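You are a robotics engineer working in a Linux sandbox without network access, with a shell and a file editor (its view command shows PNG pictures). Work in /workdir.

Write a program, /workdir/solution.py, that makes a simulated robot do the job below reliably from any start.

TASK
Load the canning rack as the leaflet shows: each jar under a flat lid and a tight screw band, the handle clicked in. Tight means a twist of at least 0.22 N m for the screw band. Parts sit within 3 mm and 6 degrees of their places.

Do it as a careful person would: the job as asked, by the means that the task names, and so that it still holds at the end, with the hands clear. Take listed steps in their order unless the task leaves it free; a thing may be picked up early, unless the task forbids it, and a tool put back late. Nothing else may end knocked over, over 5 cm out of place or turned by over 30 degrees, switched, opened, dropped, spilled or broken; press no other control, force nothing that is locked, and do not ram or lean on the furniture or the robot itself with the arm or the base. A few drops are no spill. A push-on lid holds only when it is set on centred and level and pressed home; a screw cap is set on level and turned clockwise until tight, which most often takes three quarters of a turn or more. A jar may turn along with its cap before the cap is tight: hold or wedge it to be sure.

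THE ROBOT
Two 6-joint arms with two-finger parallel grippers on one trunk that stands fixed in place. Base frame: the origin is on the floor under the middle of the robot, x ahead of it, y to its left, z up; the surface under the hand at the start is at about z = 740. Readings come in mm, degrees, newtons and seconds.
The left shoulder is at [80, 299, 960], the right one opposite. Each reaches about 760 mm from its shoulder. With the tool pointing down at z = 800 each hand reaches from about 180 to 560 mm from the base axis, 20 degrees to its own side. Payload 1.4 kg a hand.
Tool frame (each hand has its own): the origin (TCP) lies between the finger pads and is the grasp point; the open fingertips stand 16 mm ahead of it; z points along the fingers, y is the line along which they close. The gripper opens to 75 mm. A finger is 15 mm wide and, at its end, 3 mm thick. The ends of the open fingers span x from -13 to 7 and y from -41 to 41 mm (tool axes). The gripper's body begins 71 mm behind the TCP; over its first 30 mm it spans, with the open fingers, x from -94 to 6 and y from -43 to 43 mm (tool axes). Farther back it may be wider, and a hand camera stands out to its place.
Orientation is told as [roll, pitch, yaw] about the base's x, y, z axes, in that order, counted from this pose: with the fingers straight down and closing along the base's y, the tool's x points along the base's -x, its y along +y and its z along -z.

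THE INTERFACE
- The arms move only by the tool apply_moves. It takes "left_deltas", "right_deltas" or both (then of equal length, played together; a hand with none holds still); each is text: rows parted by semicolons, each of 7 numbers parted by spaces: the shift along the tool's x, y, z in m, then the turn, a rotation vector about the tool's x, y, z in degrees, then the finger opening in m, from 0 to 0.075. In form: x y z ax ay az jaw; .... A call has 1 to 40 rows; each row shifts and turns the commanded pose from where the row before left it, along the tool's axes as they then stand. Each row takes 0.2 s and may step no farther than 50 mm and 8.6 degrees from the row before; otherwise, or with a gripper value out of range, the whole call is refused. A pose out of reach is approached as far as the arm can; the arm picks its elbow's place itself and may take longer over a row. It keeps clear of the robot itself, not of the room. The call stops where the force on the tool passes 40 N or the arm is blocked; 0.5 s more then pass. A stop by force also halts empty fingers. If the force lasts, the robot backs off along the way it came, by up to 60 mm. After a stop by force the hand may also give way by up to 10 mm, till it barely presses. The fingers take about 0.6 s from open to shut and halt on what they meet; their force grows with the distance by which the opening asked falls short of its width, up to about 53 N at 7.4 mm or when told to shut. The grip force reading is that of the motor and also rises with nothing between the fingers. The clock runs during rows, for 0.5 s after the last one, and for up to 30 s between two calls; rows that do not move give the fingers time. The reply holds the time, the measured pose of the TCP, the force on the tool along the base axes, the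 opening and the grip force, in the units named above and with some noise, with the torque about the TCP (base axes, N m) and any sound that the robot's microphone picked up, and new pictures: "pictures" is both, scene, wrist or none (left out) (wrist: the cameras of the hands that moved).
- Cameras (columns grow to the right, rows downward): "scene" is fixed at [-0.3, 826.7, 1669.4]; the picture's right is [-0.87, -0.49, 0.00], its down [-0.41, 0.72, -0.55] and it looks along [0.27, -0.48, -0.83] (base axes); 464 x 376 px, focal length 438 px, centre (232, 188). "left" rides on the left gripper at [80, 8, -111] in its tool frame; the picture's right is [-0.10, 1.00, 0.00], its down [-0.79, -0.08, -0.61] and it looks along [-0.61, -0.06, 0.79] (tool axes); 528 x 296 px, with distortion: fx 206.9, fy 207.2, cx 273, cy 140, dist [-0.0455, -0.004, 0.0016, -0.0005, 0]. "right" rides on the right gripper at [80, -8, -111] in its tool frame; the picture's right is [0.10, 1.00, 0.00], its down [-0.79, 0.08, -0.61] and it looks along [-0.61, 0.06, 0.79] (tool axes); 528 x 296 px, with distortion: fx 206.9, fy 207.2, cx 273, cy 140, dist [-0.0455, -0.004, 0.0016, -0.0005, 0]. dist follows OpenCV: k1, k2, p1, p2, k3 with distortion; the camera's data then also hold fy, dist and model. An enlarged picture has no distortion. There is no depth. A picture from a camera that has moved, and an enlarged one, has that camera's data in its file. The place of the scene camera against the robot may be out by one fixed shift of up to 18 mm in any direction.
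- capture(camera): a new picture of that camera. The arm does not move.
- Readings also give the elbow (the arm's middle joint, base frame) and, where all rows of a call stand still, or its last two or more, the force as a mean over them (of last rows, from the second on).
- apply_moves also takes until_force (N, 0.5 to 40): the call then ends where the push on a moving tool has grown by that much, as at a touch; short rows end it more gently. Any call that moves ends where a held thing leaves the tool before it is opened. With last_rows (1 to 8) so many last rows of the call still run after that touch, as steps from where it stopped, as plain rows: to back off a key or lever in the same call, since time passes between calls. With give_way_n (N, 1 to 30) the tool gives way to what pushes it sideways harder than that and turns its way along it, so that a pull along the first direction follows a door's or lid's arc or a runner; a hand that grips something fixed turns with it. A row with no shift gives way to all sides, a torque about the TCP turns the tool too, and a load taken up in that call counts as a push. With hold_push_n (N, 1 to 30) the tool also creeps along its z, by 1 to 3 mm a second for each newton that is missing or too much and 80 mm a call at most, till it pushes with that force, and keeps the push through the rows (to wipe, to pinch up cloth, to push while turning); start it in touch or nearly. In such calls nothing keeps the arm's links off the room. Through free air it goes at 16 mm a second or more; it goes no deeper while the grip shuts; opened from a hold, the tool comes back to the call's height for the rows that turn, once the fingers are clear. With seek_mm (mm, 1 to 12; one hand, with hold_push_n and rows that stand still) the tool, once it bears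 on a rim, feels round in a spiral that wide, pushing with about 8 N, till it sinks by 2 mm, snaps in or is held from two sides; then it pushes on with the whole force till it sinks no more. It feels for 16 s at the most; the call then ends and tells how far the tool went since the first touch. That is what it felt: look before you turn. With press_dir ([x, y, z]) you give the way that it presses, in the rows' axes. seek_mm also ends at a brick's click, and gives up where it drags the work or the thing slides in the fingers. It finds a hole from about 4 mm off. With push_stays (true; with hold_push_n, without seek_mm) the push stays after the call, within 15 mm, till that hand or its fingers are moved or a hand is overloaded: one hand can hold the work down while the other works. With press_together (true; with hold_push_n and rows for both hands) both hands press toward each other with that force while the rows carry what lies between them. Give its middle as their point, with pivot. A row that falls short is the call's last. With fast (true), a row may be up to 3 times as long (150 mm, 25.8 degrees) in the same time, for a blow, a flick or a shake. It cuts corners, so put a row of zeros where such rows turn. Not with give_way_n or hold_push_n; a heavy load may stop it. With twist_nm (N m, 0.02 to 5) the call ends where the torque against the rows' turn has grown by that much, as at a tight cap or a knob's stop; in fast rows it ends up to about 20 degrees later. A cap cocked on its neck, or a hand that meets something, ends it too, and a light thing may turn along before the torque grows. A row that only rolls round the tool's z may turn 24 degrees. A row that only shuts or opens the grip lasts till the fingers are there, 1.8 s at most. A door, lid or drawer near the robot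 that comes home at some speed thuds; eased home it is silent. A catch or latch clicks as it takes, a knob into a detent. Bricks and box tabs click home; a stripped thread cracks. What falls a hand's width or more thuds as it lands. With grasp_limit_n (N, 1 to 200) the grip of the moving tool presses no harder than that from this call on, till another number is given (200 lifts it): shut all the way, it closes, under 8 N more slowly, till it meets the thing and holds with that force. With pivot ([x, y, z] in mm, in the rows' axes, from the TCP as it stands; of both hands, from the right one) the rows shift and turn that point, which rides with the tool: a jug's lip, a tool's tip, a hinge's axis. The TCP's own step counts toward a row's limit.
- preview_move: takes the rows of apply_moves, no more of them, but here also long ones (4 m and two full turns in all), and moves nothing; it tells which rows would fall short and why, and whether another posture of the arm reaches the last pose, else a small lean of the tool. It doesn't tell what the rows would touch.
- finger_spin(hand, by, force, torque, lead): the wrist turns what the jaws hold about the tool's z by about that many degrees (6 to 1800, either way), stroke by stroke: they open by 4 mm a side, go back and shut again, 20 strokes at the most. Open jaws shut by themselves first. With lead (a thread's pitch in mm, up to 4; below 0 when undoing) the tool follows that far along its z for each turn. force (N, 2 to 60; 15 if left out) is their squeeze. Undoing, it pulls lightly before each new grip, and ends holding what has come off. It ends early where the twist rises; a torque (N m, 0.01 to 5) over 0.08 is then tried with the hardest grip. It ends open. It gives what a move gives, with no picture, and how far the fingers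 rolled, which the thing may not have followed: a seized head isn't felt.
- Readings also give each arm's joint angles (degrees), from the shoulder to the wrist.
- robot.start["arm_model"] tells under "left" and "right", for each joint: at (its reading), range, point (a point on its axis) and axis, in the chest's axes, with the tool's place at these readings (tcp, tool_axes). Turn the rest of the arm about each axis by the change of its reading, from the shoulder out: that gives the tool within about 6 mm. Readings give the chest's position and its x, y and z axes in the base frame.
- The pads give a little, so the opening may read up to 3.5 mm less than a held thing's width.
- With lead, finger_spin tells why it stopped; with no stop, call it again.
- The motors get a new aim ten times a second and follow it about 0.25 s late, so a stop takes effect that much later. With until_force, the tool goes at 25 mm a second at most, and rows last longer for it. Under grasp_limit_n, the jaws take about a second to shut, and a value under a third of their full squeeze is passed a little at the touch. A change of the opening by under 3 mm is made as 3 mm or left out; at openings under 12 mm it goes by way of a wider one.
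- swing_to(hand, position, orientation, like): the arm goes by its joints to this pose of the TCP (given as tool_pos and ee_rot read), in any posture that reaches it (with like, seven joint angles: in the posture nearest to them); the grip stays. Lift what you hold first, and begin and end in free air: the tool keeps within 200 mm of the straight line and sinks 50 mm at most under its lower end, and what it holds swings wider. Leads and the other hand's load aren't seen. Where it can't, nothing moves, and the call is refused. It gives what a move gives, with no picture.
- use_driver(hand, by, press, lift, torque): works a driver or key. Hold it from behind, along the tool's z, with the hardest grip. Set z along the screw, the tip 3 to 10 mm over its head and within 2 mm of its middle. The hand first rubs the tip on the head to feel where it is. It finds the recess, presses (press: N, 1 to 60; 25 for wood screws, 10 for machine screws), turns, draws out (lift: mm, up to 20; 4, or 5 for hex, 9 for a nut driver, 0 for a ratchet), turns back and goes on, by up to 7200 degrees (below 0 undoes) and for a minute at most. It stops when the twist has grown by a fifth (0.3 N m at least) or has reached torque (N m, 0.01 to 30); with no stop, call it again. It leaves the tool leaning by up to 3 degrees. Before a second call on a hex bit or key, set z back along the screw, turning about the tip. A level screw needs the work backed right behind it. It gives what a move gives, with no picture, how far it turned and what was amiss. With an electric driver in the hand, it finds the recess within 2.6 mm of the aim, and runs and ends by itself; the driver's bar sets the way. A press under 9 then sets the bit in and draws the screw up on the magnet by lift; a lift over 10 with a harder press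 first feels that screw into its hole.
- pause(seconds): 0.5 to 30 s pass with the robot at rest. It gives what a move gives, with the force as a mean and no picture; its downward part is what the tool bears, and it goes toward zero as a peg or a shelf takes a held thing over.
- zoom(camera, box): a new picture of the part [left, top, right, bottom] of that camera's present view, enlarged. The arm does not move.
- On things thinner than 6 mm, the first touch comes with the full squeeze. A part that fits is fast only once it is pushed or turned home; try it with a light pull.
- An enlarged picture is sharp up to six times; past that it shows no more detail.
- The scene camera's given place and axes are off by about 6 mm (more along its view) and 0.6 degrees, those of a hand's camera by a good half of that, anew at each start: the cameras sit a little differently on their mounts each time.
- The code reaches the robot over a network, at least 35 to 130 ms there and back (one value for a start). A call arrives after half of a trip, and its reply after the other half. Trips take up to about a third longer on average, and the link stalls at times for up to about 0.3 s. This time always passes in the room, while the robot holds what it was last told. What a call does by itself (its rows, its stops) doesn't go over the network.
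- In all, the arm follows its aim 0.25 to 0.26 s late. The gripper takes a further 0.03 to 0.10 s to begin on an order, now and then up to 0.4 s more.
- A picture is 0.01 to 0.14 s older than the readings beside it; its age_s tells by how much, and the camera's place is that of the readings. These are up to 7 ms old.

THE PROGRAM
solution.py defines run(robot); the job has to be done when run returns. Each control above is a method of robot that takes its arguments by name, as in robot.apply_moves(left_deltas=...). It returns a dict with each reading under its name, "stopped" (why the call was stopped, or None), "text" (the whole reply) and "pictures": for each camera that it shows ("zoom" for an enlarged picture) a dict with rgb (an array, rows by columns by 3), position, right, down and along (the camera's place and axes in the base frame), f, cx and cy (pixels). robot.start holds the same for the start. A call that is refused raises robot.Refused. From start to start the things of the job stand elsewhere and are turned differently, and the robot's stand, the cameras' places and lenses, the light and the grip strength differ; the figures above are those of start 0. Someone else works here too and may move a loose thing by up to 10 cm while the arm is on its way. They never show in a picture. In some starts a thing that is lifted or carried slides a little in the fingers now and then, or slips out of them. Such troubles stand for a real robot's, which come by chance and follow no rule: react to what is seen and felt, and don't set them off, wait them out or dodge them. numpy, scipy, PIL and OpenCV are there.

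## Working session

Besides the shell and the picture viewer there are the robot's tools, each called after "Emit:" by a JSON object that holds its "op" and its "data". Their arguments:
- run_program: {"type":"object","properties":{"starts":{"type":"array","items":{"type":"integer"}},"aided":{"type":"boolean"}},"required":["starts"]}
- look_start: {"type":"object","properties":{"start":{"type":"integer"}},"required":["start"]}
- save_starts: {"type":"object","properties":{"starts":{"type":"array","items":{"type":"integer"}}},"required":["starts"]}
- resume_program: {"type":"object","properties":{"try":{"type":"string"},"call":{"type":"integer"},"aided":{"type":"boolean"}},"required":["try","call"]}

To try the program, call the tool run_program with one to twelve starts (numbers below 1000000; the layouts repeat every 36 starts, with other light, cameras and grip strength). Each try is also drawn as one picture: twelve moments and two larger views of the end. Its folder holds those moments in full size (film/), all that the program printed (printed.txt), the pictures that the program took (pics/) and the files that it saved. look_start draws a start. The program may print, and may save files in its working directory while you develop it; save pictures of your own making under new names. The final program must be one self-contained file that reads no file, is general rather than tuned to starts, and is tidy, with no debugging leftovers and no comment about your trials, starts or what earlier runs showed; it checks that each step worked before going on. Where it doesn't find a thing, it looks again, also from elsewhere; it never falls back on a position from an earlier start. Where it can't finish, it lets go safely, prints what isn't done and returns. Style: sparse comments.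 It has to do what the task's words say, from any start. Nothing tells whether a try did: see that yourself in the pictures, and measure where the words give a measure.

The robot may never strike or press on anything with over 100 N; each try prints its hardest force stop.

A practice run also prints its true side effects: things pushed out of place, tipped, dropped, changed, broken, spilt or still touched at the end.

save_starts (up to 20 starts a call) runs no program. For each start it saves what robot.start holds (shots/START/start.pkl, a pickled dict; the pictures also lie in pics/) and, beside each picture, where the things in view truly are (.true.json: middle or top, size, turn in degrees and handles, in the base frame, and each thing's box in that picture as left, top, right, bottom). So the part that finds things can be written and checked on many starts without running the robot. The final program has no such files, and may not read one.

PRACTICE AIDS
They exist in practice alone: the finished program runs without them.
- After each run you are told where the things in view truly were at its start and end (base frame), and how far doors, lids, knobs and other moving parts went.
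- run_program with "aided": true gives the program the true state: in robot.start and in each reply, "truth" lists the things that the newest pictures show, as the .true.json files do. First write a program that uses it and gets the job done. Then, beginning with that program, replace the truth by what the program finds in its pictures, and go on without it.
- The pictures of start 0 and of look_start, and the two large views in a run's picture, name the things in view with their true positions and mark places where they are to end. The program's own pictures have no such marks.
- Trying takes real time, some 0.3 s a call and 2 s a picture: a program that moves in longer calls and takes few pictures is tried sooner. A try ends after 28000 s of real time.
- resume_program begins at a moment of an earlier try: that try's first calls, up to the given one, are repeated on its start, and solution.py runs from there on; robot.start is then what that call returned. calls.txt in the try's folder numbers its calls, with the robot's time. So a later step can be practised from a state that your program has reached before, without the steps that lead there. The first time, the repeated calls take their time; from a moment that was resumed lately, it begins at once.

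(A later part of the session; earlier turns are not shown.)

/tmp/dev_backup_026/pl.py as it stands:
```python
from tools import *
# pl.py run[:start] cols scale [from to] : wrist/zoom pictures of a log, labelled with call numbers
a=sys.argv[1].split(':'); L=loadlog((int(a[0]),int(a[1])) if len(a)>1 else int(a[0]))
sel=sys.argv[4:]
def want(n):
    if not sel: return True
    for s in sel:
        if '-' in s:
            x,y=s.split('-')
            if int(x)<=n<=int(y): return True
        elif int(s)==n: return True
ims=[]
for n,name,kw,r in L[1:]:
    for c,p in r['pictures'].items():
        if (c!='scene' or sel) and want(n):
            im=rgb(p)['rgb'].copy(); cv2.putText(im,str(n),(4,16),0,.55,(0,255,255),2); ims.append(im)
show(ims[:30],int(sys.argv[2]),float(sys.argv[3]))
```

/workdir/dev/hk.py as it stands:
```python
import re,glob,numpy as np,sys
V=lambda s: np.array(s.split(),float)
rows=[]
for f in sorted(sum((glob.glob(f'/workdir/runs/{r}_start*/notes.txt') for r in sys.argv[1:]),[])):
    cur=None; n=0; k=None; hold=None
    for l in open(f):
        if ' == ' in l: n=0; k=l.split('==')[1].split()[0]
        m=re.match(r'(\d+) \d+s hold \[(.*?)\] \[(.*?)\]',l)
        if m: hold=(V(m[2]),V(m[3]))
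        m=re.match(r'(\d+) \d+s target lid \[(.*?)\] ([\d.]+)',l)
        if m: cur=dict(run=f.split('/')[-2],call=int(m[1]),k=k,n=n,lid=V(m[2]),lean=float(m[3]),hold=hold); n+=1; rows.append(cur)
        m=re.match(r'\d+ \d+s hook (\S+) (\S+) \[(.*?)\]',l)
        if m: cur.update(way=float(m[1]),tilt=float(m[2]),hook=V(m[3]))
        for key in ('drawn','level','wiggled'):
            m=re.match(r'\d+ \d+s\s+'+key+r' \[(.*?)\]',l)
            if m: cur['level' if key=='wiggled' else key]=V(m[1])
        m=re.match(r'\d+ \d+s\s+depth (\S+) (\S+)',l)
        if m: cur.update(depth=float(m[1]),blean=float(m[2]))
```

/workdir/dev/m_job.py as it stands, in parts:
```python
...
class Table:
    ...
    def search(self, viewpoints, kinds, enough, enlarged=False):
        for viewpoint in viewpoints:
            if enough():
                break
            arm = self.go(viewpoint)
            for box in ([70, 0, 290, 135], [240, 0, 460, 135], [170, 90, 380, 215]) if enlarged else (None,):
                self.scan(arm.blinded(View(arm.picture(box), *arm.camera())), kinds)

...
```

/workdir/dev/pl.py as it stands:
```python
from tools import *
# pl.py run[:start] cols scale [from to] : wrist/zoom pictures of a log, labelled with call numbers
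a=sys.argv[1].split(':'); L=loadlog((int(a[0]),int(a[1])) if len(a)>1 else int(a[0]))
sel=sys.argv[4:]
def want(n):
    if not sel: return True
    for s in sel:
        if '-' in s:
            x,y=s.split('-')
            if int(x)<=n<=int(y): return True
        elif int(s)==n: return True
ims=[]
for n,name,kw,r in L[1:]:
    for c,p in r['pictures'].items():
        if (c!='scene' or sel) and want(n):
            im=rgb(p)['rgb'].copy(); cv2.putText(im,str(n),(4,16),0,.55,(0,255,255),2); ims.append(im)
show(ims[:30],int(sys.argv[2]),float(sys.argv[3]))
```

```bash
cd /workdir; python3 - <<'E'
import re,glob,numpy as np
def vec(s): return np.array([float(x) for x in re.search(r'\[([^\]]*)\]',s).group(1).split()])
R=[];Lv=[]
for f in sorted(glob.glob('runs/03[345]_start*/notes.txt')):
    ls=open(f).read().splitlines()
    for i,l in enumerate(ls):
        if ' regrip ' in l:
            v=vec(l); R.append((f[5:17],l.split()[0],*v))
        if '  level ' in l:
            v=vec(l); Lv.append((f[5:17],l.split()[0],*v))
a=np.array([r[2:] for r in R]); fl=np.hypot(a[:,0],a[:,1])
print(len(a),'flat pct',np.percentile(fl,[50,90,99,100]),'z',np.percentile(a[:,2],[0,1,50,90,99,100]))
for r,f in zip(R,fl):
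    if f>3.2 or abs(r[4])>3.2: print(r)
a=np.array([r[2:] for r in Lv]); fl=np.hypot(a[:,0],a[:,1])
print(len(a),'level flat pct',np.percentile(fl,[50,75,90,99,100]), a.mean(0))
for r,f in zip(Lv,fl):
    if f>6: print(r)
E
cat dev/hk1.py
```

```text
566 flat pct [0.86179613 1.37807822 2.3618588  6.91158448] z [-4.9   -2.305  0.395  1.55   3.135 12.4  ]
('034_start35/', '554', np.float64(-0.5), np.float64(0.9), np.float64(-3.7))
('034_start52/', '464', np.float64(1.9), np.float64(-1.2), np.float64(3.5))
('034_start52/', '598', np.float64(-2.9), np.float64(2.5), np.float64(-1.8))
('034_start62/', '357', np.float64(1.2), np.float64(-1.4), np.float64(5.4))
('034_start66/', '465', np.float64(-1.9), np.float64(0.1), np.float64(-4.9))
('034_start74/', '443', np.float64(2.3), np.float64(0.5), np.float64(5.6))
('034_start74/', '546', np.float64(-1.3), np.float64(1.5), np.float64(-3.4))
('035_start102', '541', np.float64(-2.9), np.float64(-2.2), np.float64(-2.5))
('035_start102', '616', np.float64(3.8), np.float64(-2.6), np.float64(7.7))
('035_start102', '641', np.float64(-4.0), np.float64(1.1), np.float64(-1.6))
('035_start71/', '472', np.float64(6.9), np.float64(-0.4), np.float64(12.4))
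149 level flat pct [ 5.53263048  6.70671305  7.43562994  9.43672443 11.12879149] [-4.96778523  0.15771812 -4.94295302]
('034_start32/', '366', np.float64(-6.4), np.float64(-1.2), np.float64(-5.2))
('034_start32/', '494', np.float64(-6.3), np.float64(0.2), np.float64(-5.5))
('034_start32/', '577', np.float64(-6.8), np.float64(-0.7), np.float64(-5.2))
('034_start33/', '373', np.float64(-7.4), np.float64(0.3), np.float64(-5.1))
('034_start33/', '442', np.float64(-8.0), np.float64(-0.1), np.float64(-5.9))
('034_start33/', '526', np.float64(-7.6), np.float64(-0.2), np.float64(-5.6))
('034_start35/', '411', np.float64(-7.1), np.float64(-0.7), np.float64(-5.9))
('034_start35/', '519', np.float64(-6.0), np.float64(0.3), np.float64(-5.6))
('034_start35/', '836', np.float64(-6.3), np.float64(0.0), np.float64(-5.7))
('034_start39/', '403', np.float64(-7.0), np.float64(-0.1), np.float64(-5.0))
('034_start39/', '462', np.float64(-6.2), np.float64(-1.7), np.float64(-5.0))
('034_start39/', '527', np.float64(-6.9), np.float64(-0.2), np.float64(-5.7))
('034_start39/', '599', np.float64(-7.4), np.float64(0.5), np.float64(-4.7))
('034_start39/', '658', np.float64(-7.1), np.float64(0.2), np.float64(-6.1))
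('034_start52/', '497', np.float64(-6.8), np.float64(0.5), np.float64(-5.8))
('034_start52/', '570', np.float64(-5.9), np.float64(2.0), np.float64(-6.4))
('034_start52/', '659', np.float64(-7.6), np.float64(-0.1), np.float64(-5.3))
('034_start52/', '899', np.float64(-7.2), np.float64(0.0), np.float64(-5.7))
('034_start54/', '398', np.float64(-10.0), np.float64(-0.7), np.float64(-5.2))
('034_start54/', '504', np.float64(-7.2), np.float64(-0.1), np.float64(-4.9))
('034_start54/', '580', np.float64(-6.4), np.float64(-0.7), np.float64(-4.7))
('034_start54/', '641', np.float64(-8.1), np.float64(0.5), np.float64(-5.3))
('034_start54/', '727', np.float64(-7.1), np.float64(-1.0), np.float64(-5.3))
('034_start54/', '807', np.float64(-6.3), np.float64(0.1), np.float64(-5.9))
('034_start62/', '417', np.float64(-6.7), np.float64(-0.3), np.float64(-6.3))
('034_start62/', '486', np.float64(-6.1), np.float64(-0.2), np.float64(-5.5))
('034_start62/', '552', np.float64(-6.3), np.float64(0.4), np.float64(-5.2))
('034_start62/', '729', np.float64(-7.1), np.float64(-0.1), np.float64(-5.7))
('034_start65/', '535', np.float64(-11.1), np.float64(-0.8), np.float64(-4.2))
('034_start74/', '382', np.float64(-7.3), np.float64(0.8), np.float64(-5.6))
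('034_start74/', '434', np.float64(-6.5), np.float64(2.9), np.float64(-5.5))
('034_start74/', '595', np.float64(-6.2), np.float64(0.1), np.float64(-5.7))
('034_start74/', '775', np.float64(-7.6), np.float64(0.1), np.float64(-5.5))
('034_start74/', '900', np.float64(-8.1), np.float64(0.2), np.float64(-5.2))
('035_start102', '678', np.float64(-6.8), np.float64(1.7), np.float64(-5.1))
('035_start102', '964', np.float64(-6.1), np.float64(-0.4), np.float64(-5.8))
('035_start42/', '458', np.float64(-6.7), np.float64(0.4), np.float64(-6.2))
('035_start42/', '670', np.float64(-6.4), np.float64(-1.1), np.float64(-5.6))
('035_start48/', '391', np.float64(-7.2), np.float64(0.3), np.float64(-4.8))
('035_start48/', '529', np.float64(-6.3), np.float64(-0.7), np.float64(-5.8))
('035_start69/', '308', np.float64(-7.0), np.float64(0.5), np.float64(-5.0))
('035_start69/', '370', np.float64(-6.9), np.float64(0.8), np.float64(-5.3))
('035_start69/', '432', np.float64(-7.5), np.float64(0.4), np.float64(-5.2))
('035_start69/', '515', np.float64(-7.3), np.float64(0.2), np.float64(-6.1))
('035_start75/', '440', np.float64(-6.0), np.float64(0.5), np.float64(-5.8))
('035_start75/', '633', np.float64(-8.8), np.float64(0.0), np.float64(-4.5))
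('035_start88/', '455', np.float64(-8.2), np.float64(-1.3), np.float64(-4.6))
('035_start88/', '511', np.float64(-6.7), np.float64(-0.5), np.float64(-4.4))
('035_start88/', '698', np.float64(-6.1), np.float64(-0.5), np.float64(-5.5))
('035_start88/', '826', np.float64(-6.1), np.float64(-0.2), np.float64(-5.2))
('035_start90/', '431', np.float64(-8.0), np.float64(1.5), np.float64(-5.1))
('035_start90/', '509', np.float64(-6.2), np.float64(0.6), np.float64(-4.8))
('035_start90/', '574', np.float64(-7.3), np.float64(0.1), np.float64(-4.6))
('035_start90/', '640', np.float64(-8.0), np.float64(0.7), np.float64(-5.3))
('035_start90/', '743', np.float64(-8.2), np.float64(-0.2), np.float64(-4.1))
('035_start90/', '836', np.float64(-7.6), np.float64(-0.7), np.float64(-6.2))
exec(open('/workdir/dev/hk.py').read())
R=[r for r in rows if 'depth' in r and 'hook' in r]
F=[r for r in R if r['n']==0]
print(len(F),'first tries; ok',np.mean([r['depth']>2 for r in F]))
ok=[r for r in R if r['depth']>3 and 'level' in r]
x=np.array([r['lid'][2] for r in ok]); y=np.array([r['level'][2] for r in ok]); d=np.array([r['depth'] for r in ok])
print('lid z',x.mean(),x.std(),'level',y.mean(),y.std(),np.polyfit(x,y,1),'depth',d.mean(),d.std(),np.polyfit(x,d,1))
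for lo,hi in((-9,-2),(-2,-1),(-1,0),(0,1),(1,9)):
    S=[r for r in F if lo<=r['lid'][2]<hi]; print('lidz',lo,hi,len(S),np.round(np.mean([r['depth']>2 for r in S]),2))
for lo,hi in((-19,7),(7,17),(17,27),(27,37),(37,59)):
    S=[r for r in F if lo<=r['tilt']<hi]; print('tilt',lo,hi,len(S),np.round(np.mean([r['depth']>2 for r in S]),2),'lidz',np.round(np.mean([r['lid'][2] for r in S]),2),'hook z',np.round(np.mean([r['hook'][2] for r in S]),2))
for lo,hi in((-9,-1),(-1,0),(0,.7),(.7,1.4),(1.4,2),(2,9)):
    S=[r for r in F if lo<=r['hook'][0]<hi]; print('hook x',lo,hi,len(S),np.round(np.mean([r['depth']>2 for r in S]),2))
for r in F:
    if r['depth']<=2: print(r['run'],r['call'],'tilt',r['tilt'],r['way'],'lid',r['lid'],r['lean'],'hook',r['hook'])
```

```bash
cd /workdir; grep -n -v "travel" runs/035_start88/notes.txt | grep -B22 -A8 -m1 TROUBLE | cut -c1-170
```

```text
273:448 598s hold [-2.3 0.0 6.7] [-2.4 -0.1 6.6] 0.92 [-0.28 0.46 0.00]
274:   identify lid [589.1 238.0 821.9] [-0.14 0.64 -1.47] share 0.93/0.5 lean [0.28 -0.57 0.00]
275:448 598s target lid [-0.14 0.64 -1.47] 0.63 None
276:453 605s hook 0.00 33.62 [-0.2 -0.7 -2.8] 61.88
277:454 606s   drawn [-2.9 -1.8 -6.0]
278:455 608s   level [-8.2 -1.3 -4.6]
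279:456 608s hold [-2.4 -0.1 6.6] [-1.5 -0.1 5.7] 0.97 [-0.2 -7.5 0.0]
280:456 608s   depth 4.64 7.51 
281:458 610s   lifted 0 [4.2 0.2 0.2] 
282:461 613s strokes 20 125.00
283:   identify band [580.3 218.7 841.6] [1.5 -18.2 6.8] share 0.67/0.68 lean [1.2 -8.9 0.8]
285:468 622s track 6 [0.62 -0.85 -0.02] 745.97
287:   identify band [573.5 240.6 849.7] [-16.4 4.1 21.7] share 0.61/0.68 lean [-1.2 -10.4 0.6]
288:   identify lid [596.4 237.6 823.5] [6.5 1.1 1.3] share 0.88/0.5114812430528929 lean [-0.6 -6.9 0.0]
289:   identify jar [593.9 237.6 817.3] [4.0 1.1 -2.7] share 0.36/0.85 lean [0.00 0.00 0.00]
291:   identify band [576.4 221.3 850.4] [-13.5 -15.2 22.4] share 0.64/0.68 lean [0.2 -6.0 -0.4]
292:   identify lid [596.6 236.4 825.0] [6.7 -0.1 2.8] share 0.94/0.5126927302866452 lean [-1.7 -5.0 0.0]
293:   identify jar [585.0 228.9 835.0] [-4.9 -7.7 15.0] share 0.35/0.85 lean [0.00 -0.00 0.00]
295:   identify band [594.3 238.4 822.8] [4.4 1.9 -5.2] share 0.65/0.85 lean [-1.34 0.60 0.00]
296:   identify lid [596.1 237.7 825.4] [6.2 1.2 3.2] share 1.00/0.85 lean [1.0 -6.1 0.0]
297:   identify jar [600.3 230.4 819.9] [10.4 -6.1 -0.1] share 0.55/0.85 lean [-0.00 -0.00 0.00]
298:477 634s review 0 4 (3 3)
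299:477 634s TROUBLE the band does not show on its jar
300:479 638s == 0 (2 3 3 3 3 5)
302:   identify lid [595.6 236.6 823.2] [5.7 0.1 1.1] share 0.91/0.5 lean [-0.2 -7.5 0.0]
303:482 640s lid off [5.7 0.1 1.1] 7.47 None None
305:489 650s pinch 24.90 25 [1.2 0.9 1.6]
306:490 652s   width 47.70
307:   identify lid [590.8 238.4 823.0] [0.9 1.9 0.8] share 1.00/0.5 lean [1.6 1.1 0.0]
308:493 655s lid off [0.9 1.9 0.8] 1.94 None None
309:493 655s == 0 (3 3 3 3 3 5)
```

```bash
cd /workdir/dev; python3 hk1.py 034 035 | head -24; grep -E " hook |drawn|level|wiggled|depth|target lid|hold " ../runs/035_start101/notes.txt | sed -n '/target lid/,$p' | cut -c1-110 | head -64
```

```text
140 first tries; ok 0.9071428571428571
lid z -0.27058394160583943 0.8450800216274237 level -5.528467153284671 0.7170447160627447 [-0.41153206 -5.63982112] depth 5.612189781021898 0.6611201678907722 [0.37573173 5.71385675]
lidz -9 -2 1 0.0
lidz -2 -1 27 0.81
lidz -1 0 68 0.91
lidz 0 1 30 0.97
lidz 1 9 14 1.0
tilt -19 7 5 0.2 lidz -0.85 hook z 0.35
tilt 7 17 43 0.93 lidz -0.12 hook z -1.92
tilt 17 27 31 0.94 lidz -0.23 hook z -2.61
tilt 27 37 22 0.95 lidz -0.5 hook z -2.5
tilt 37 59 38 0.95 lidz -0.36 hook z -2.55
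hook x -9 -1 28 1.0
hook x -1 0 60 1.0
hook x 0 0.7 36 0.86
hook x 0.7 1.4 11 0.64
hook x 1.4 2 5 0.2
hook x 2 9 0 nan
034_start34 423 tilt 45.64 0.0 lid [-0.6  1.8 -0.1] 0.4 hook [0.4  0.45 0.43]
034_start52 732 tilt 14.89 0.0 lid [ 1.33 -0.78 -0.65] 1.36 hook [ 1.6 -0.7  1.4]
034_start65 598 tilt 0.78 0.0 lid [ 3.5  0.6 -0.8] 1.78 hook [ 1.24 -0.18 -0.66]
035_start101 422 tilt 25.56 0.0 lid [ 3.4  0.9 -2.1] 1.35 hook [0.68 0.89 0.1 ]
035_start101 474 tilt 19.79 0.0 lid [ 2.3  3.6 -1.9] 0.54 hook [0.21 0.37 1.09]
035_start101 563 tilt 10.47 0.0 lid [ 3.8 -0.8 -1.7] 2.56 hook [1.7 0.3 3.1]
362 465s target lid [3.8 1.7 -1.0] 1.20 None
366 470s hook 0.00 44.40 [-1.2 0.6 -2.1] 130.47
367 472s   drawn [-2.1 -0.2 -2.2]
368 473s   level [-4.6 0.1 -6.4]
369 473s hold [-2.2 0.0 7.7] [-2.5 -0.0 8.1] 0.74 [0.06 -0.19 -0.00]
369 473s   depth 6.37 0.20 
422 565s hold [0.6 0.0 7.9] [1.9 0.0 6.9] 0.80 [-0.15 0.80 0.00]
422 565s target lid [3.4 0.9 -2.1] 1.35 None
425 570s hook 0.00 25.56 [0.68 0.89 0.10] 115.00
426 571s   drawn [-0.30 -0.18 0.93]
427 572s   level [1.5 0.7 0.6]
428 574s   wiggled [2.0 0.0 0.6]
429 574s hold [1.9 0.0 6.9] [0.8 -0.0 7.8] 0.91 [-0.8 6.5 -0.0]
429 574s   depth -0.43 6.54 
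432 576s hold [0.8 -0.0 7.8] [0.9 0.1 7.8] 0.91 [-1.33 -0.18 0.00]
432 576s target lid [-1.7 1.7 -0.1] 3.22 None
435 580s hook 0.00 32.61 [2.5 1.3 4.0] 124.31
436 581s   drawn [1.9 0.6 2.3]
437 581s hold [0.9 0.1 7.8] [1.6 -0.0 9.8] 1.01 [0.8 10.0 -0.1]
437 581s   depth -0.29 10.05 
440 583s hold [1.6 -0.0 9.8] [1.6 0.0 10.0] 0.91 [0.25 -0.52 -0.00]
440 583s target lid [-5.4 2.4 0.2] 5.69 None
474 634s hold [0.3 -0.0 8.0] [1.4 0.0 6.1] 0.87 [0.68 0.83 0.00]
474 634s target lid [2.3 3.6 -1.9] 0.54 None
480 642s hook 0.00 19.79 [0.21 0.37 1.09] 108.31
481 643s   drawn [-1.6 0.4 1.1]
482 645s   level [-0.6 0.8 1.5]
483 646s   wiggled [-0.36 0.69 1.39]
484 646s hold [1.4 0.0 6.1] [0.3 -0.1 7.2] 0.96 [0.6 2.7 0.0]
484 646s   depth -0.76 2.77 
487 648s hold [0.3 -0.1 7.2] [1.0 -0.0 6.4] 0.85 [0.53 -0.49 -0.00]
487 648s target lid [2.6 3.0 -2.2] 1.41 None
490 652s hook 0.00 23.25 [1.2 -0.1 1.8] 112.09
491 654s   drawn [-0.1 0.6 2.0]
492 654s hold [1.0 -0.0 6.4] [0.1 -0.0 7.3] 0.99 [0.3 9.7 0.0]
492 654s   depth -1.31 9.73 
495 656s hold [0.1 -0.0 7.3] [1.0 -0.0 6.4] 0.81 [0.50 -0.29 0.00]
495 656s target lid [-0.8 2.8 -2.1] 1.18 None
501 664s hook 0.00 23.34 [-0.6 2.2 -0.3] 113.02
502 665s   drawn [-0.86 0.08 -0.96]
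503 666s   level [-1.7 0.7 -4.1]
504 668s   wiggled [-1.6 0.7 -4.4]
505 668s hold [1.0 -0.0 6.4] [0.1 -0.0 7.3] 0.99 [-0.25 -0.76 -0.00]
505 668s   depth 4.87 0.80 
563 765s hold [0.1 0.0 6.8] [1.7 0.1 4.3] 0.89 [0.06 1.23 0.00]
563 765s target lid [3.8 -0.8 -1.7] 2.56 None
566 769s hook 0.00 10.47 [1.7 0.3 3.1] 107.00
567 771s   drawn [-2.0 -0.9 2.7]
568 771s hold [1.7 0.1 4.3] [0.1 -0.0 6.3] 0.95 [4.2 8.4 -0.0]
568 771s   depth -0.63 9.41 
571 772s hold [0.1 -0.0 6.3] [1.7 0.1 4.3] 0.91 [-0.36 0.87 -0.00]
571 772s target lid [1.5 0.4 -2.4] 0.87 None
575 778s hook 0.00 10.47 [2.3 0.0 2.7] 108.18
576 779s   drawn [1.0 -0.6 2.7]
577 779s hold [1.7 0.1 4.3] [0.2 0.0 6.2] 0.95 [4.1 8.2 -0.0]
577 779s   depth -0.84 9.13 
580 781s hold [0.2 0.0 6.2] [1.8 0.1 4.2] 0.93 [-0.16 0.84 -0.00]
580 781s target lid [0.8 0.7 -2.7] 0.32 None
583 785s hook 0.00 10.55 [2.4 2.3 4.3] 107.88
584 786s   drawn [1.0 -0.3 4.3]
585 786s hold [1.8 0.1 4.2] [0.3 0.0 6.0] 0.95 [4.4 7.9 -0.0]
585 786s   depth -2.54 9.01 
588 788s hold [0.3 0.0 6.0] [1.7 0.1 4.3] 0.92 [-0.40 0.62 -0.00]
588 788s target lid [2.0 0.5 -2.5] 1.25 None
numpy/_core/fromnumeric.py:3860: RuntimeWarning: Mean of empty slice.
  return _methods._mean(a, axis=axis, dtype=dtype,
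numpy/_core/_methods.py:144: RuntimeWarning: invalid value encountered in scalar divide
  ret = ret.dtype.type(ret / rcount)
```

```bash
cd /workdir/dev; cat hk.py; python3 - <<'E'
import sys; sys.argv=['x','034','035']
exec(open('hk.py').read())
R=[r for r in rows if 'depth' in r and 'drawn' in r]
ok=[r for r in R if r['depth']>2]; bad=[r for r in R if r['depth']<=2]
for nm,S in(('ok',ok),('bad',bad)):
    print(nm,len(S))
    for key in('hook','drawn'):
        a=np.array([r[key] for r in S]); print(key,'x',np.percentile(a[:,0],[0,5,25,50,75,95,100]).round(1),'z',np.percentile(a[:,2],[0,5,25,50,75,95,100]).round(1))
    a=np.array([r['drawn']-r['hook'] for r in S]); print('dz',np.percentile(a[:,2],[0,5,25,50,75,95,100]).round(1))
E
```

```text
import re,glob,numpy as np,sys
V=lambda s: np.array(s.split(),float)
rows=[]
for f in sorted(sum((glob.glob(f'/workdir/runs/{r}_start*/notes.txt') for r in sys.argv[1:]),[])):
    cur=None; n=0; k=None; hold=None
    for l in open(f):
        if ' == ' in l: n=0; k=l.split('==')[1].split()[0]
        m=re.match(r'(\d+) \d+s hold \[(.*?)\] \[(.*?)\]',l)
        if m: hold=(V(m[2]),V(m[3]))
        m=re.match(r'(\d+) \d+s target lid \[(.*?)\] ([\d.]+)',l)
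        if m: cur=dict(run=f.split('/')[-2],call=int(m[1]),k=k,n=n,lid=V(m[2]),lean=float(m[3]),hold=hold); n+=1; rows.append(cur)
        m=re.match(r'\d+ \d+s hook (\S+) (\S+) \[(.*?)\]',l)
        if m: cur.update(way=float(m[1]),tilt=float(m[2]),hook=V(m[3]))
        for key in ('drawn','level','wiggled'):
            m=re.match(r'\d+ \d+s\s+'+key+r' \[(.*?)\]',l)
            if m: cur['level' if key=='wiggled' else key]=V(m[1])
        m=re.match(r'\d+ \d+s\s+depth (\S+) (\S+)',l)
        if m: cur.update(depth=float(m[1]),blean=float(m[2]))
ok 137
hook x [-3.  -1.9 -0.9 -0.5  0.   0.8  1.4] z [-4.4 -3.8 -3.1 -2.7 -2.1 -0.2  2.5]
drawn x [-7.4 -5.4 -4.1 -3.2 -2.4 -1.   1.6] z [-6.  -4.  -3.4 -3.  -2.5 -1.6  1.4]
dz [-5.8 -1.4 -0.8 -0.4  0.   0.4  1.3]
bad 33
hook x [-0.5 -0.1  0.7  1.4  2.3  4.1  4.5] z [-0.7 -0.1  0.8  2.1  2.9  4.   4.3]
drawn x [-3.8 -3.6 -1.3  0.2  1.5  2.9  3.1] z [-0.5  0.1  1.   2.3  2.7  3.7  4.3]
dz [-1.7 -0.4 -0.2  0.   0.2  0.6  0.9]
```

```bash
cd /workdir; for r in 035_start70 034_start34; do echo $r; grep -E "TROUBLE| land | rod | down | push |socket|handle" runs/$r/notes.txt | sed -n '/pick left handle/,$p' | cut -c1-110 | head -44; done
```

```text
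035_start70
807 1137s pick left handle [568.8 360.2 912.1] (19.15 6.60 25)
817 1148s socket False
821 1150s socket [-0.11 0.38 0.00]
824 1153s rod 25.36 [-2.3 2.6 0.0] 0.82 False
828 1159s land [0.00 0.00 0.00] [1.7 -0.0 3.1] 3.51
837 1170s land [0.00 0.00 0.00] [-0.2 2.5 3.0] 3.63
844 1178s land [-2.2 0.0 0.0] [-1.1 0.9 3.0] 3.58
850 1186s land [2.2 0.0 0.0] [2.3 1.6 3.0] 3.53
855 1192s land [-4.4 0.0 0.0] [-4.3 1.2 3.2] 3.74
864 1203s land [4.4 0.0 0.0] [5.3 0.8 2.8] 3.39
867 1207s land [-6.6 0.0 0.0] [-9.6 0.4 -1.1] -18.19
868 1208s down [-27.3 10.5 -21.5] False
869 1209s TROUBLE the handle does not go into its socket
875 1214s socket [2.4 0.2 -0.0]
878 1217s rod 25.60 [-6.3 -1.2 0.0] 0.88 False
887 1228s land [0.00 0.00 0.00] [2.8 -0.0 2.8] 3.26
894 1237s land [0.00 0.00 0.00] [0.9 1.1 2.7] 3.17
900 1244s land [-2.2 0.0 0.0] [-1.8 1.0 2.9] 3.32
907 1253s land [2.2 0.0 0.0] [2.6 0.8 2.7] 3.23
914 1262s land [-4.4 0.0 0.0] [-3.8 0.5 2.6] 3.27
922 1272s land [4.4 0.0 0.0] [4.7 0.9 2.4] 2.93
930 1281s land [-6.6 0.0 0.0] [-9.4 1.2 -0.9] -17.81
931 1283s down [-27.9 10.8 -22.6] False
932 1284s TROUBLE the handle does not go into its socket
938 1288s socket False
942 1290s socket [-0.15 -0.14 0.00]
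945 1292s rod 26.28 [-11.8 -1.1 0.0] 0.93 False
951 1301s land [0.00 0.00 0.00] [2.9 1.4 3.0] 3.57
958 1309s land [0.00 0.00 0.00] [0.5 0.3 2.8] 3.37
963 1316s land [-2.2 0.0 0.0] [-4.6 0.1 -0.8] -19.89
964 1317s down [-28.8 9.5 -22.2] False
965 1318s TROUBLE the handle does not go into its socket
971 1322s socket False
975 1324s socket [-0.14 -0.34 -0.00]
978 1327s rod 30.48 [-7.0 -0.2 0.0] 0.85 False
986 1337s land [0.00 0.00 0.00] [-1.9 -0.6 -3.4] -22.95
987 1338s down [-27.3 9.0 -23.1] False
988 1340s TROUBLE the handle does not go into its socket
994 1344s socket False
998 1346s socket [-0.24 -0.34 0.00]
1001 1349s rod 31.24 [-13.1 0.3 0.0] 0.82 False
1010 1361s land [0.00 0.00 0.00] [1.4 -0.5 -1.5] -16.34
1011 1362s down [-10.5 4.4 -19.3] False
1012 1363s push 7 [-0.4 0.9 -18.6] False
034_start34
896 1262s pick left handle [568.2 359.5 912.1] (20.00 6.66 30)
906 1273s socket False
910 1275s socket [-1.5 0.3 0.0]
913 1278s rod 29.74 [-5.5 2.5 0.0] 0.79 False
917 1283s land [0.00 0.00 0.00] [2.7 1.1 3.0] 3.51
923 1291s land [0.00 0.00 0.00] [0.5 1.4 2.9] 3.36
932 1302s land [-2.2 0.0 0.0] [-3.1 -0.7 2.6] 3.72
940 1312s land [2.2 0.0 0.0] [2.0 0.1 2.7] 3.40
949 1324s land [0.0 -2.2 0.0] [0.3 -2.2 2.8] 3.54
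958 1335s land [0.0 2.2 0.0] [-0.4 1.7 2.6] 3.37
964 1343s land [-2.2 -2.2 0.0] [-1.7 -0.6 2.6] 3.18
973 1354s land [-2.2 2.2 0.0] [-1.9 4.3 2.9] 3.70
982 1365s land [2.2 -2.2 0.0] [4.1 -1.7 2.4] 3.53
989 1374s land [2.2 2.2 0.0] [2.5 3.0 2.5] 3.25
995 1382s land [-4.4 0.0 0.0] [-4.4 0.3 2.7] 3.38
1001 1389s land [4.4 0.0 0.0] [4.5 0.9 2.2] 3.05
1005 1395s land [-4.4 -2.2 0.0] [-4.7 -1.1 2.5] 3.21
1013 1405s land [-4.4 2.2 0.0] [-4.2 2.6 2.5] 3.28
1018 1411s land [4.4 -2.2 0.0] [5.3 -1.7 2.6] 3.58
1027 1423s land [4.4 2.2 0.0] [4.9 1.3 2.4] 2.89
1027 1423s TROUBLE the handle does not go into its socket
1033 1428s socket [-0.32 0.35 -0.00]
1036 1430s rod 29.73 [-6.1 -1.2 0.0] 0.81 False
1045 1442s land [0.00 0.00 0.00] [1.8 0.3 2.9] 3.28
1054 1453s land [0.00 0.00 0.00] [-0.6 1.1 2.5] 3.32
1062 1463s land [-2.2 0.0 0.0] [-1.6 0.7 2.8] 3.50
1071 1474s land [2.2 0.0 0.0] [1.8 0.4 2.1] 2.84
1080 1486s land [0.0 -2.2 0.0] [0.1 -2.6 2.5] 3.01
1089 1497s land [0.0 2.2 0.0] [0.5 1.3 2.5] 3.27
1094 1504s land [-2.2 -2.2 0.0] [-1.5 -1.5 2.5] 3.28
1100 1511s land [-2.2 2.2 0.0] [-1.8 3.0 2.6] 3.30
1109 1522s land [2.2 -2.2 0.0] [2.2 -2.8 2.5] 3.16
1118 1534s land [2.2 2.2 0.0] [1.5 4.1 2.4] 3.07
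1124 1541s land [-4.4 0.0 0.0] [-6.4 -0.1 1.1] -15.93
1125 1543s down [-30.8 11.9 -22.8] False
1126 1544s TROUBLE the handle does not go into its socket
1132 1548s socket False
1136 1550s socket [-0.12 -0.39 0.00]
1139 1553s rod 29.73 [-7.2 -1.6 0.0] 0.78 False
1145 1562s land [0.00 0.00 0.00] [-0.6 1.4 -2.4] -1.58
1152 1570s land [0.00 0.00 0.00] [0.1 -0.5 -2.4] -1.64
1161 1582s land [-2.2 0.0 0.0] [-5.2 0.5 -7.1] -26.72
1162 1583s down [-25.3 11.0 -26.7] False
1163 1584s TROUBLE the handle does not go into its socket
```

```bash
cd /workdir; for r in runs/03[345]_start*; do echo -n "${r:5} "; grep -E " rod " $r/notes.txt | head -1 | cut -d' ' -f4- | tr '\n' ' '; echo -n "lands: "; grep -c " land " $r/notes.txt | tr '\n' ' '; grep -E " land " $r/notes.txt | tail -1 | cut -d' ' -f4- | tr '\n' ' '; grep -E " down \[.*\] (True|False)" $r/notes.txt | tail -1 | cut -d' ' -f4-; echo; done | grep -v '^$'
```

```text
034_start32 19.96 [-0.3 3.3 0.0] 0.92 True lands: 1 [0.00 0.00 0.00] [0.48 0.59 -1.37] -14.18 [-5.6 3.2 -22.2] False
034_start33 lands: 0 
034_start34 29.74 [-5.5 2.5 0.0] 0.79 False lands: 38 [2.2 0.0 0.0] [3.0 -0.6 -5.6] -17.56 [2.2 -0.6 -23.6] False
034_start35 41.08 [2.3 1.4 -0.0] 0.94 False lands: 2 [0.00 0.00 0.00] [-1.8 0.1 -5.0] -20.93 [-10.8 3.2 -21.6] False
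034_start39 10.08 [-3.9 1.7 -0.0] 0.99 True lands: 3 [-2.2 0.0 0.0] [-2.8 0.3 0.8] -9.91 [-7.2 2.1 -21.3] False
034_start52 30.38 [1.37 -0.26 -0.00] 0.95 False lands: 1 [0.00 0.00 0.00] [-2.3 0.5 -2.4] -22.27 [-12.0 2.8 -22.9] False
034_start53 25.05 [0.74 -1.01 0.00] 0.94 True lands: 3 [-2.2 0.0 0.0] [-1.6 0.2 0.0] -11.04 [-7.9 0.6 -21.7] False
034_start54 34.21 [4.1 2.2 0.0] 0.77 False lands: 2 [0.00 0.00 0.00] [-0.6 -0.1 -4.8] -23.34 [-10.6 0.9 -23.3] False
034_start62 30.41 [-2.3 0.0 -0.0] 0.77 False lands: 3 [-2.2 0.0 0.0] [-3.7 0.0 1.1] -16.65 [-12.8 4.8 -20.9] False
034_start65 10.18 [1.14 -0.01 -0.00] 0.92 True lands: 2 [0.00 0.00 0.00] [-0.39 0.15 -0.59] -8.44 [-2.7 0.8 -21.7] False
034_start66 37.77 [-4.4 1.7 -0.0] 0.87 False lands: 2 [0.00 0.00 0.00] [-2.2 1.0 -4.0] -21.24 [-10.0 5.3 -22.2] False
034_start74 33.91 [-2.6 0.8 -0.0] 0.88 False lands: 3 [-2.2 0.0 0.0] [-3.9 1.5 -2.5] -19.78 [-12.0 -0.0 -19.7] False
035_start101 lands: 0 
035_start102 37.95 [-0.50 0.69 -0.00] 0.67 False lands: 3 [-2.2 0.0 0.0] [-3.3 0.6 -0.0] -20.62 [-11.0 3.0 -21.3] False
035_start40 29.94 [1.3 1.7 -0.0] 0.87 False lands: 3 [-2.2 0.0 0.0] [-3.0 1.5 -2.0] -12.36 [-4.3 3.1 -21.5] False
035_start42 19.52 [0.87 -1.29 -0.00] 0.86 True lands: 1 [0.00 0.00 0.00] [-0.1 0.2 -4.1] -16.37 [-1.6 0.8 -21.7] False
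035_start48 38.18 [0.3 2.7 0.0] 1.00 False lands: 1 [0.00 0.00 0.00] [-2.4 0.9 -3.6] -21.27 [-7.5 5.2 -22.3] False
035_start69 lands: 0 
035_start70 25.36 [-2.3 2.6 0.0] 0.82 False lands: 19 [0.00 0.00 0.00] [1.4 -0.5 -1.5] -16.34 [-10.5 4.4 -19.3] False
035_start71 lands: 0 
035_start75 9.89 [-2.9 0.3 -0.0] 0.93 True lands: 2 [0.00 0.00 0.00] [-1.9 0.7 -1.8] -12.03 [-2.3 0.6 -19.6] False
035_start88 lands: 0 
035_start89 24.82 [0.20 -0.09 0.00] 0.89 True lands: 2 [0.00 0.00 0.00] [-1.9 -0.6 -0.7] -10.93 [-7.1 0.8 -21.4] False
035_start90 34.40 [3.9 0.1 -0.0] 0.88 False lands: 2 [0.00 0.00 0.00] [-1.4 1.3 -3.7] -22.01 [-12.4 1.6 -22.4] False
```

```bash
cd /workdir; grep -v travel runs/035_start90/notes.txt | grep -B7 -A1 TROUBLE | cut -c1-150 | head -50;  grep -v travel runs/035_start70/notes.txt | grep -B8 -A1 -m1 TROUBLE | cut -c1-150
```

```text
   identify jar [483.5 313.6 819.9] [1.39 0.43 -1.17] share 0.99/0.5 lean [0.00 0.00 0.00]
210 256s == 3 (1 1 1 0 1 1)
213 259s scan ()
216 262s scan ((lying [559.4 739.5 773.0] 0.76))
219 266s lying 0.61 [556.4 741.5 773.0] 84.00
219 266s lying grip 17.60 [31.3 -43.1 67.1] False
225 274s width 58.90
225 274s TROUBLE the fingers missed the jar
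227 277s == 3 (1 1 1 0 1 1)
230 280s lying 0.60 [549.4 740.5 773.0] 84.00
230 280s lying grip 17.60 [31.3 -43.1 67.1] False
235 287s width 59.20
235 287s TROUBLE the fingers missed the jar
237 290s == 3 (1 1 1 0 1 1)
240 292s lying 0.61 [548.4 740.5 773.0] 84.00
240 292s lying grip 17.60 [31.3 -43.1 67.1] False
245 300s width 58.60
245 300s TROUBLE the fingers missed the jar
247 303s == 3 (1 1 1 0 1 1)
623 868s tight ([-3.3 0.0 -1.7] 0.11) 
623 868s == 3 (5 5 3 3 5 5)
626 871s scan ((band [625.2 -78.6 761.0] 0.34) (band [498.3 -20.2 761.0] 0.52))
   identify band [495.8 -17.6 763.4] [-2.5 2.7 2.4] share 0.99/0.5 lean [-21.7 -0.1 0.0]
   identify band [495.7 -17.7 762.6] [-0.14 -0.17 -0.71] share 1.00/0.5 lean [-21.7 0.1 -0.0]
632 877s pick left band [495.7 -17.7 762.6] (76.50 -21.08 25)
635 881s at [-0.12 -0.13 1.00] 60.60
636 882s width 7.20
636 882s TROUBLE the fingers missed the band
638 885s == 3 (5 5 3 3 5 5)
```

```bash
cd /workdir; grep -v travel runs/035_start90/notes.txt | sed -n '/^247 /,/^300 /p' | cut -c1-150 | head -24; grep -v travel runs/035_start70/notes.txt | sed -n '/^638 /,/^660 /p' | cut -c1-150 | head; grep -h -A1 "lying grip" runs/03*_start*/notes.txt | grep -v travel | head -0; for f in runs/03[2-5]_start*/notes.txt; do grep -v travel $f | grep -A1 "lying grip" | grep -v '^--' | cut -d' ' -f3- | paste - - | sed "s|^|${f:5:12} |"; done; cd dev; python3 pl.py 35:90 3 1.0 216 219 230 250;  python3 -c "
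import cv2,numpy as np
a=cv2.imread('sheet.png');print(a.shape)"; cp sheet.png sheet1.png; python3 pl.py 35:70 3 1.0 626-632 640-646
```

```text
247 303s == 3 (1 1 1 0 1 1)
250 306s lying 0.62 [549.4 740.5 773.0] 81.00
250 306s lying grip 13.00 [24.0 -44.0 80.2] False
256 314s width 55.70
257 316s lay down 10 [357.4 574.6 774.7]
267 336s lying 0.78 [360.6 578.2 778.0] 315.00
267 336s lying grip -37.00 [52.4 -21.7 126.5] True
272 346s width 54.70
279 360s put down jar [347.9 449.9 824.0] [2.3 -1.3 -1.9]
   identify jar [351.6 449.0 825.9] [1.5 0.4 1.9] share 0.75/0.5 lean [0.00 0.00 0.00]
285 367s pick left jar [351.6 449.0 825.9] (0.00 27.13 10)
287 370s at [-0.29 0.95 0.95] 119.25
288 372s width 54.70
292 377s hold [-3.3 -0.0 -13.4] [-3.4 -0.0 -12.2] 0.95 [-0.60 -0.42 0.00]
293 377s track 6 [-0.26 -0.37 0.11] 746.53
296 381s over ring [1.6 -0.4 9.8]
297 383s in ring [0.6 0.8 -11.5]
298 385s down [0.78 1.08 -0.27]
   identify jar [449.6 235.0 819.4] [1.47 0.41 -1.08] share 1.00/0.5 lean [-0.00 0.00 0.00]
301 388s == 0 (1 1 1 1 1 1)
   identify lid [444.4 -145.4 772.6] [-6.1 -2.8 0.6] share 1.00/0.5127997293926136 lean [-0.51 0.17 0.00]
304 392s pick left lid [444.4 -145.4 772.6] (24.00 -48.58 34)
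309 398s at [0.25 0.00 0.97] 66.57
310 400s width 47.00
638 885s == 3 (5 5 3 3 5 5)
   identify band [509.4 -0.1 759.8] [13.7 17.6 -2.9] share 0.99/0.68 lean [-12.1 -0.2 0.0]
   identify band [510.1 -0.3 759.1] [0.73 -0.17 -0.63] share 0.97/0.5 lean [-12.1 -0.2 -0.0]
644 889s pick left band [510.1 -0.3 759.1] (56.46 -3.74 25)
647 893s at [0.5 0.2 1.6] 54.96
648 894s width 53.60
652 898s hold [1.2 0.0 8.4] [-4.4 0.5 8.2] 1.06 [-4.5 3.8 -0.0]
   identify lid [347.5 116.2 823.2] [-2.3 0.8 -0.7] share 0.99/0.5 lean [1.06 0.98 0.00]
652 898s target lid [-2.3 0.8 -0.7] 1.45 None
656 904s hook 0.00 25.37 [-0.4 -1.2 -3.0] 109.81
034_start35/ lying grip 34.00 [24.3 -46.0 76.9] False	width 58.00
034_start35/ lying grip 34.00 [22.9 -46.3 74.1] False	width 55.90
034_start35/ lying grip -37.00 [50.1 -23.9 121.0] True	width 54.50
034_start52/ lying grip -3.00 [11.0 -12.2 83.5] False	width 54.90
034_start52/ lying grip -37.00 [47.8 -26.0 115.5] True	width 55.40
034_start54/ lying grip 23.00 [30.5 -47.2 85.1] False	width 54.70
034_start54/ lying grip -37.00 [-21.2 -41.6 -51.1] True	width 54.50
035_start40/ lying grip -3.00 [12.6 -11.3 95.4] False	width 54.70
035_start40/ lying grip -37.00 [-24.7 -40.3 -59.6] True	width 54.70
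035_start71/ lying grip 34.37 [27.8 -50.1 76.3] False	width 57.10
035_start71/ lying grip -33.00 [16.5 32.3 -52.3] True	width 54.70
035_start88/ lying grip -3.00 [11.0 -12.2 83.5] False	width 55.00
035_start88/ lying grip -37.00 [46.7 -27.0 112.7] True	width 54.70
035_start90/ lying grip 17.60 [31.3 -43.1 67.1] False	width 58.90
035_start90/ lying grip 17.60 [31.3 -43.1 67.1] False	width 59.20
035_start90/ lying grip 17.60 [31.3 -43.1 67.1] False	width 58.60
035_start90/ lying grip 13.00 [24.0 -44.0 80.2] False	width 55.70
035_start90/ lying grip -37.00 [52.4 -21.7 126.5] True	width 54.70
(592, 1584, 3)
```

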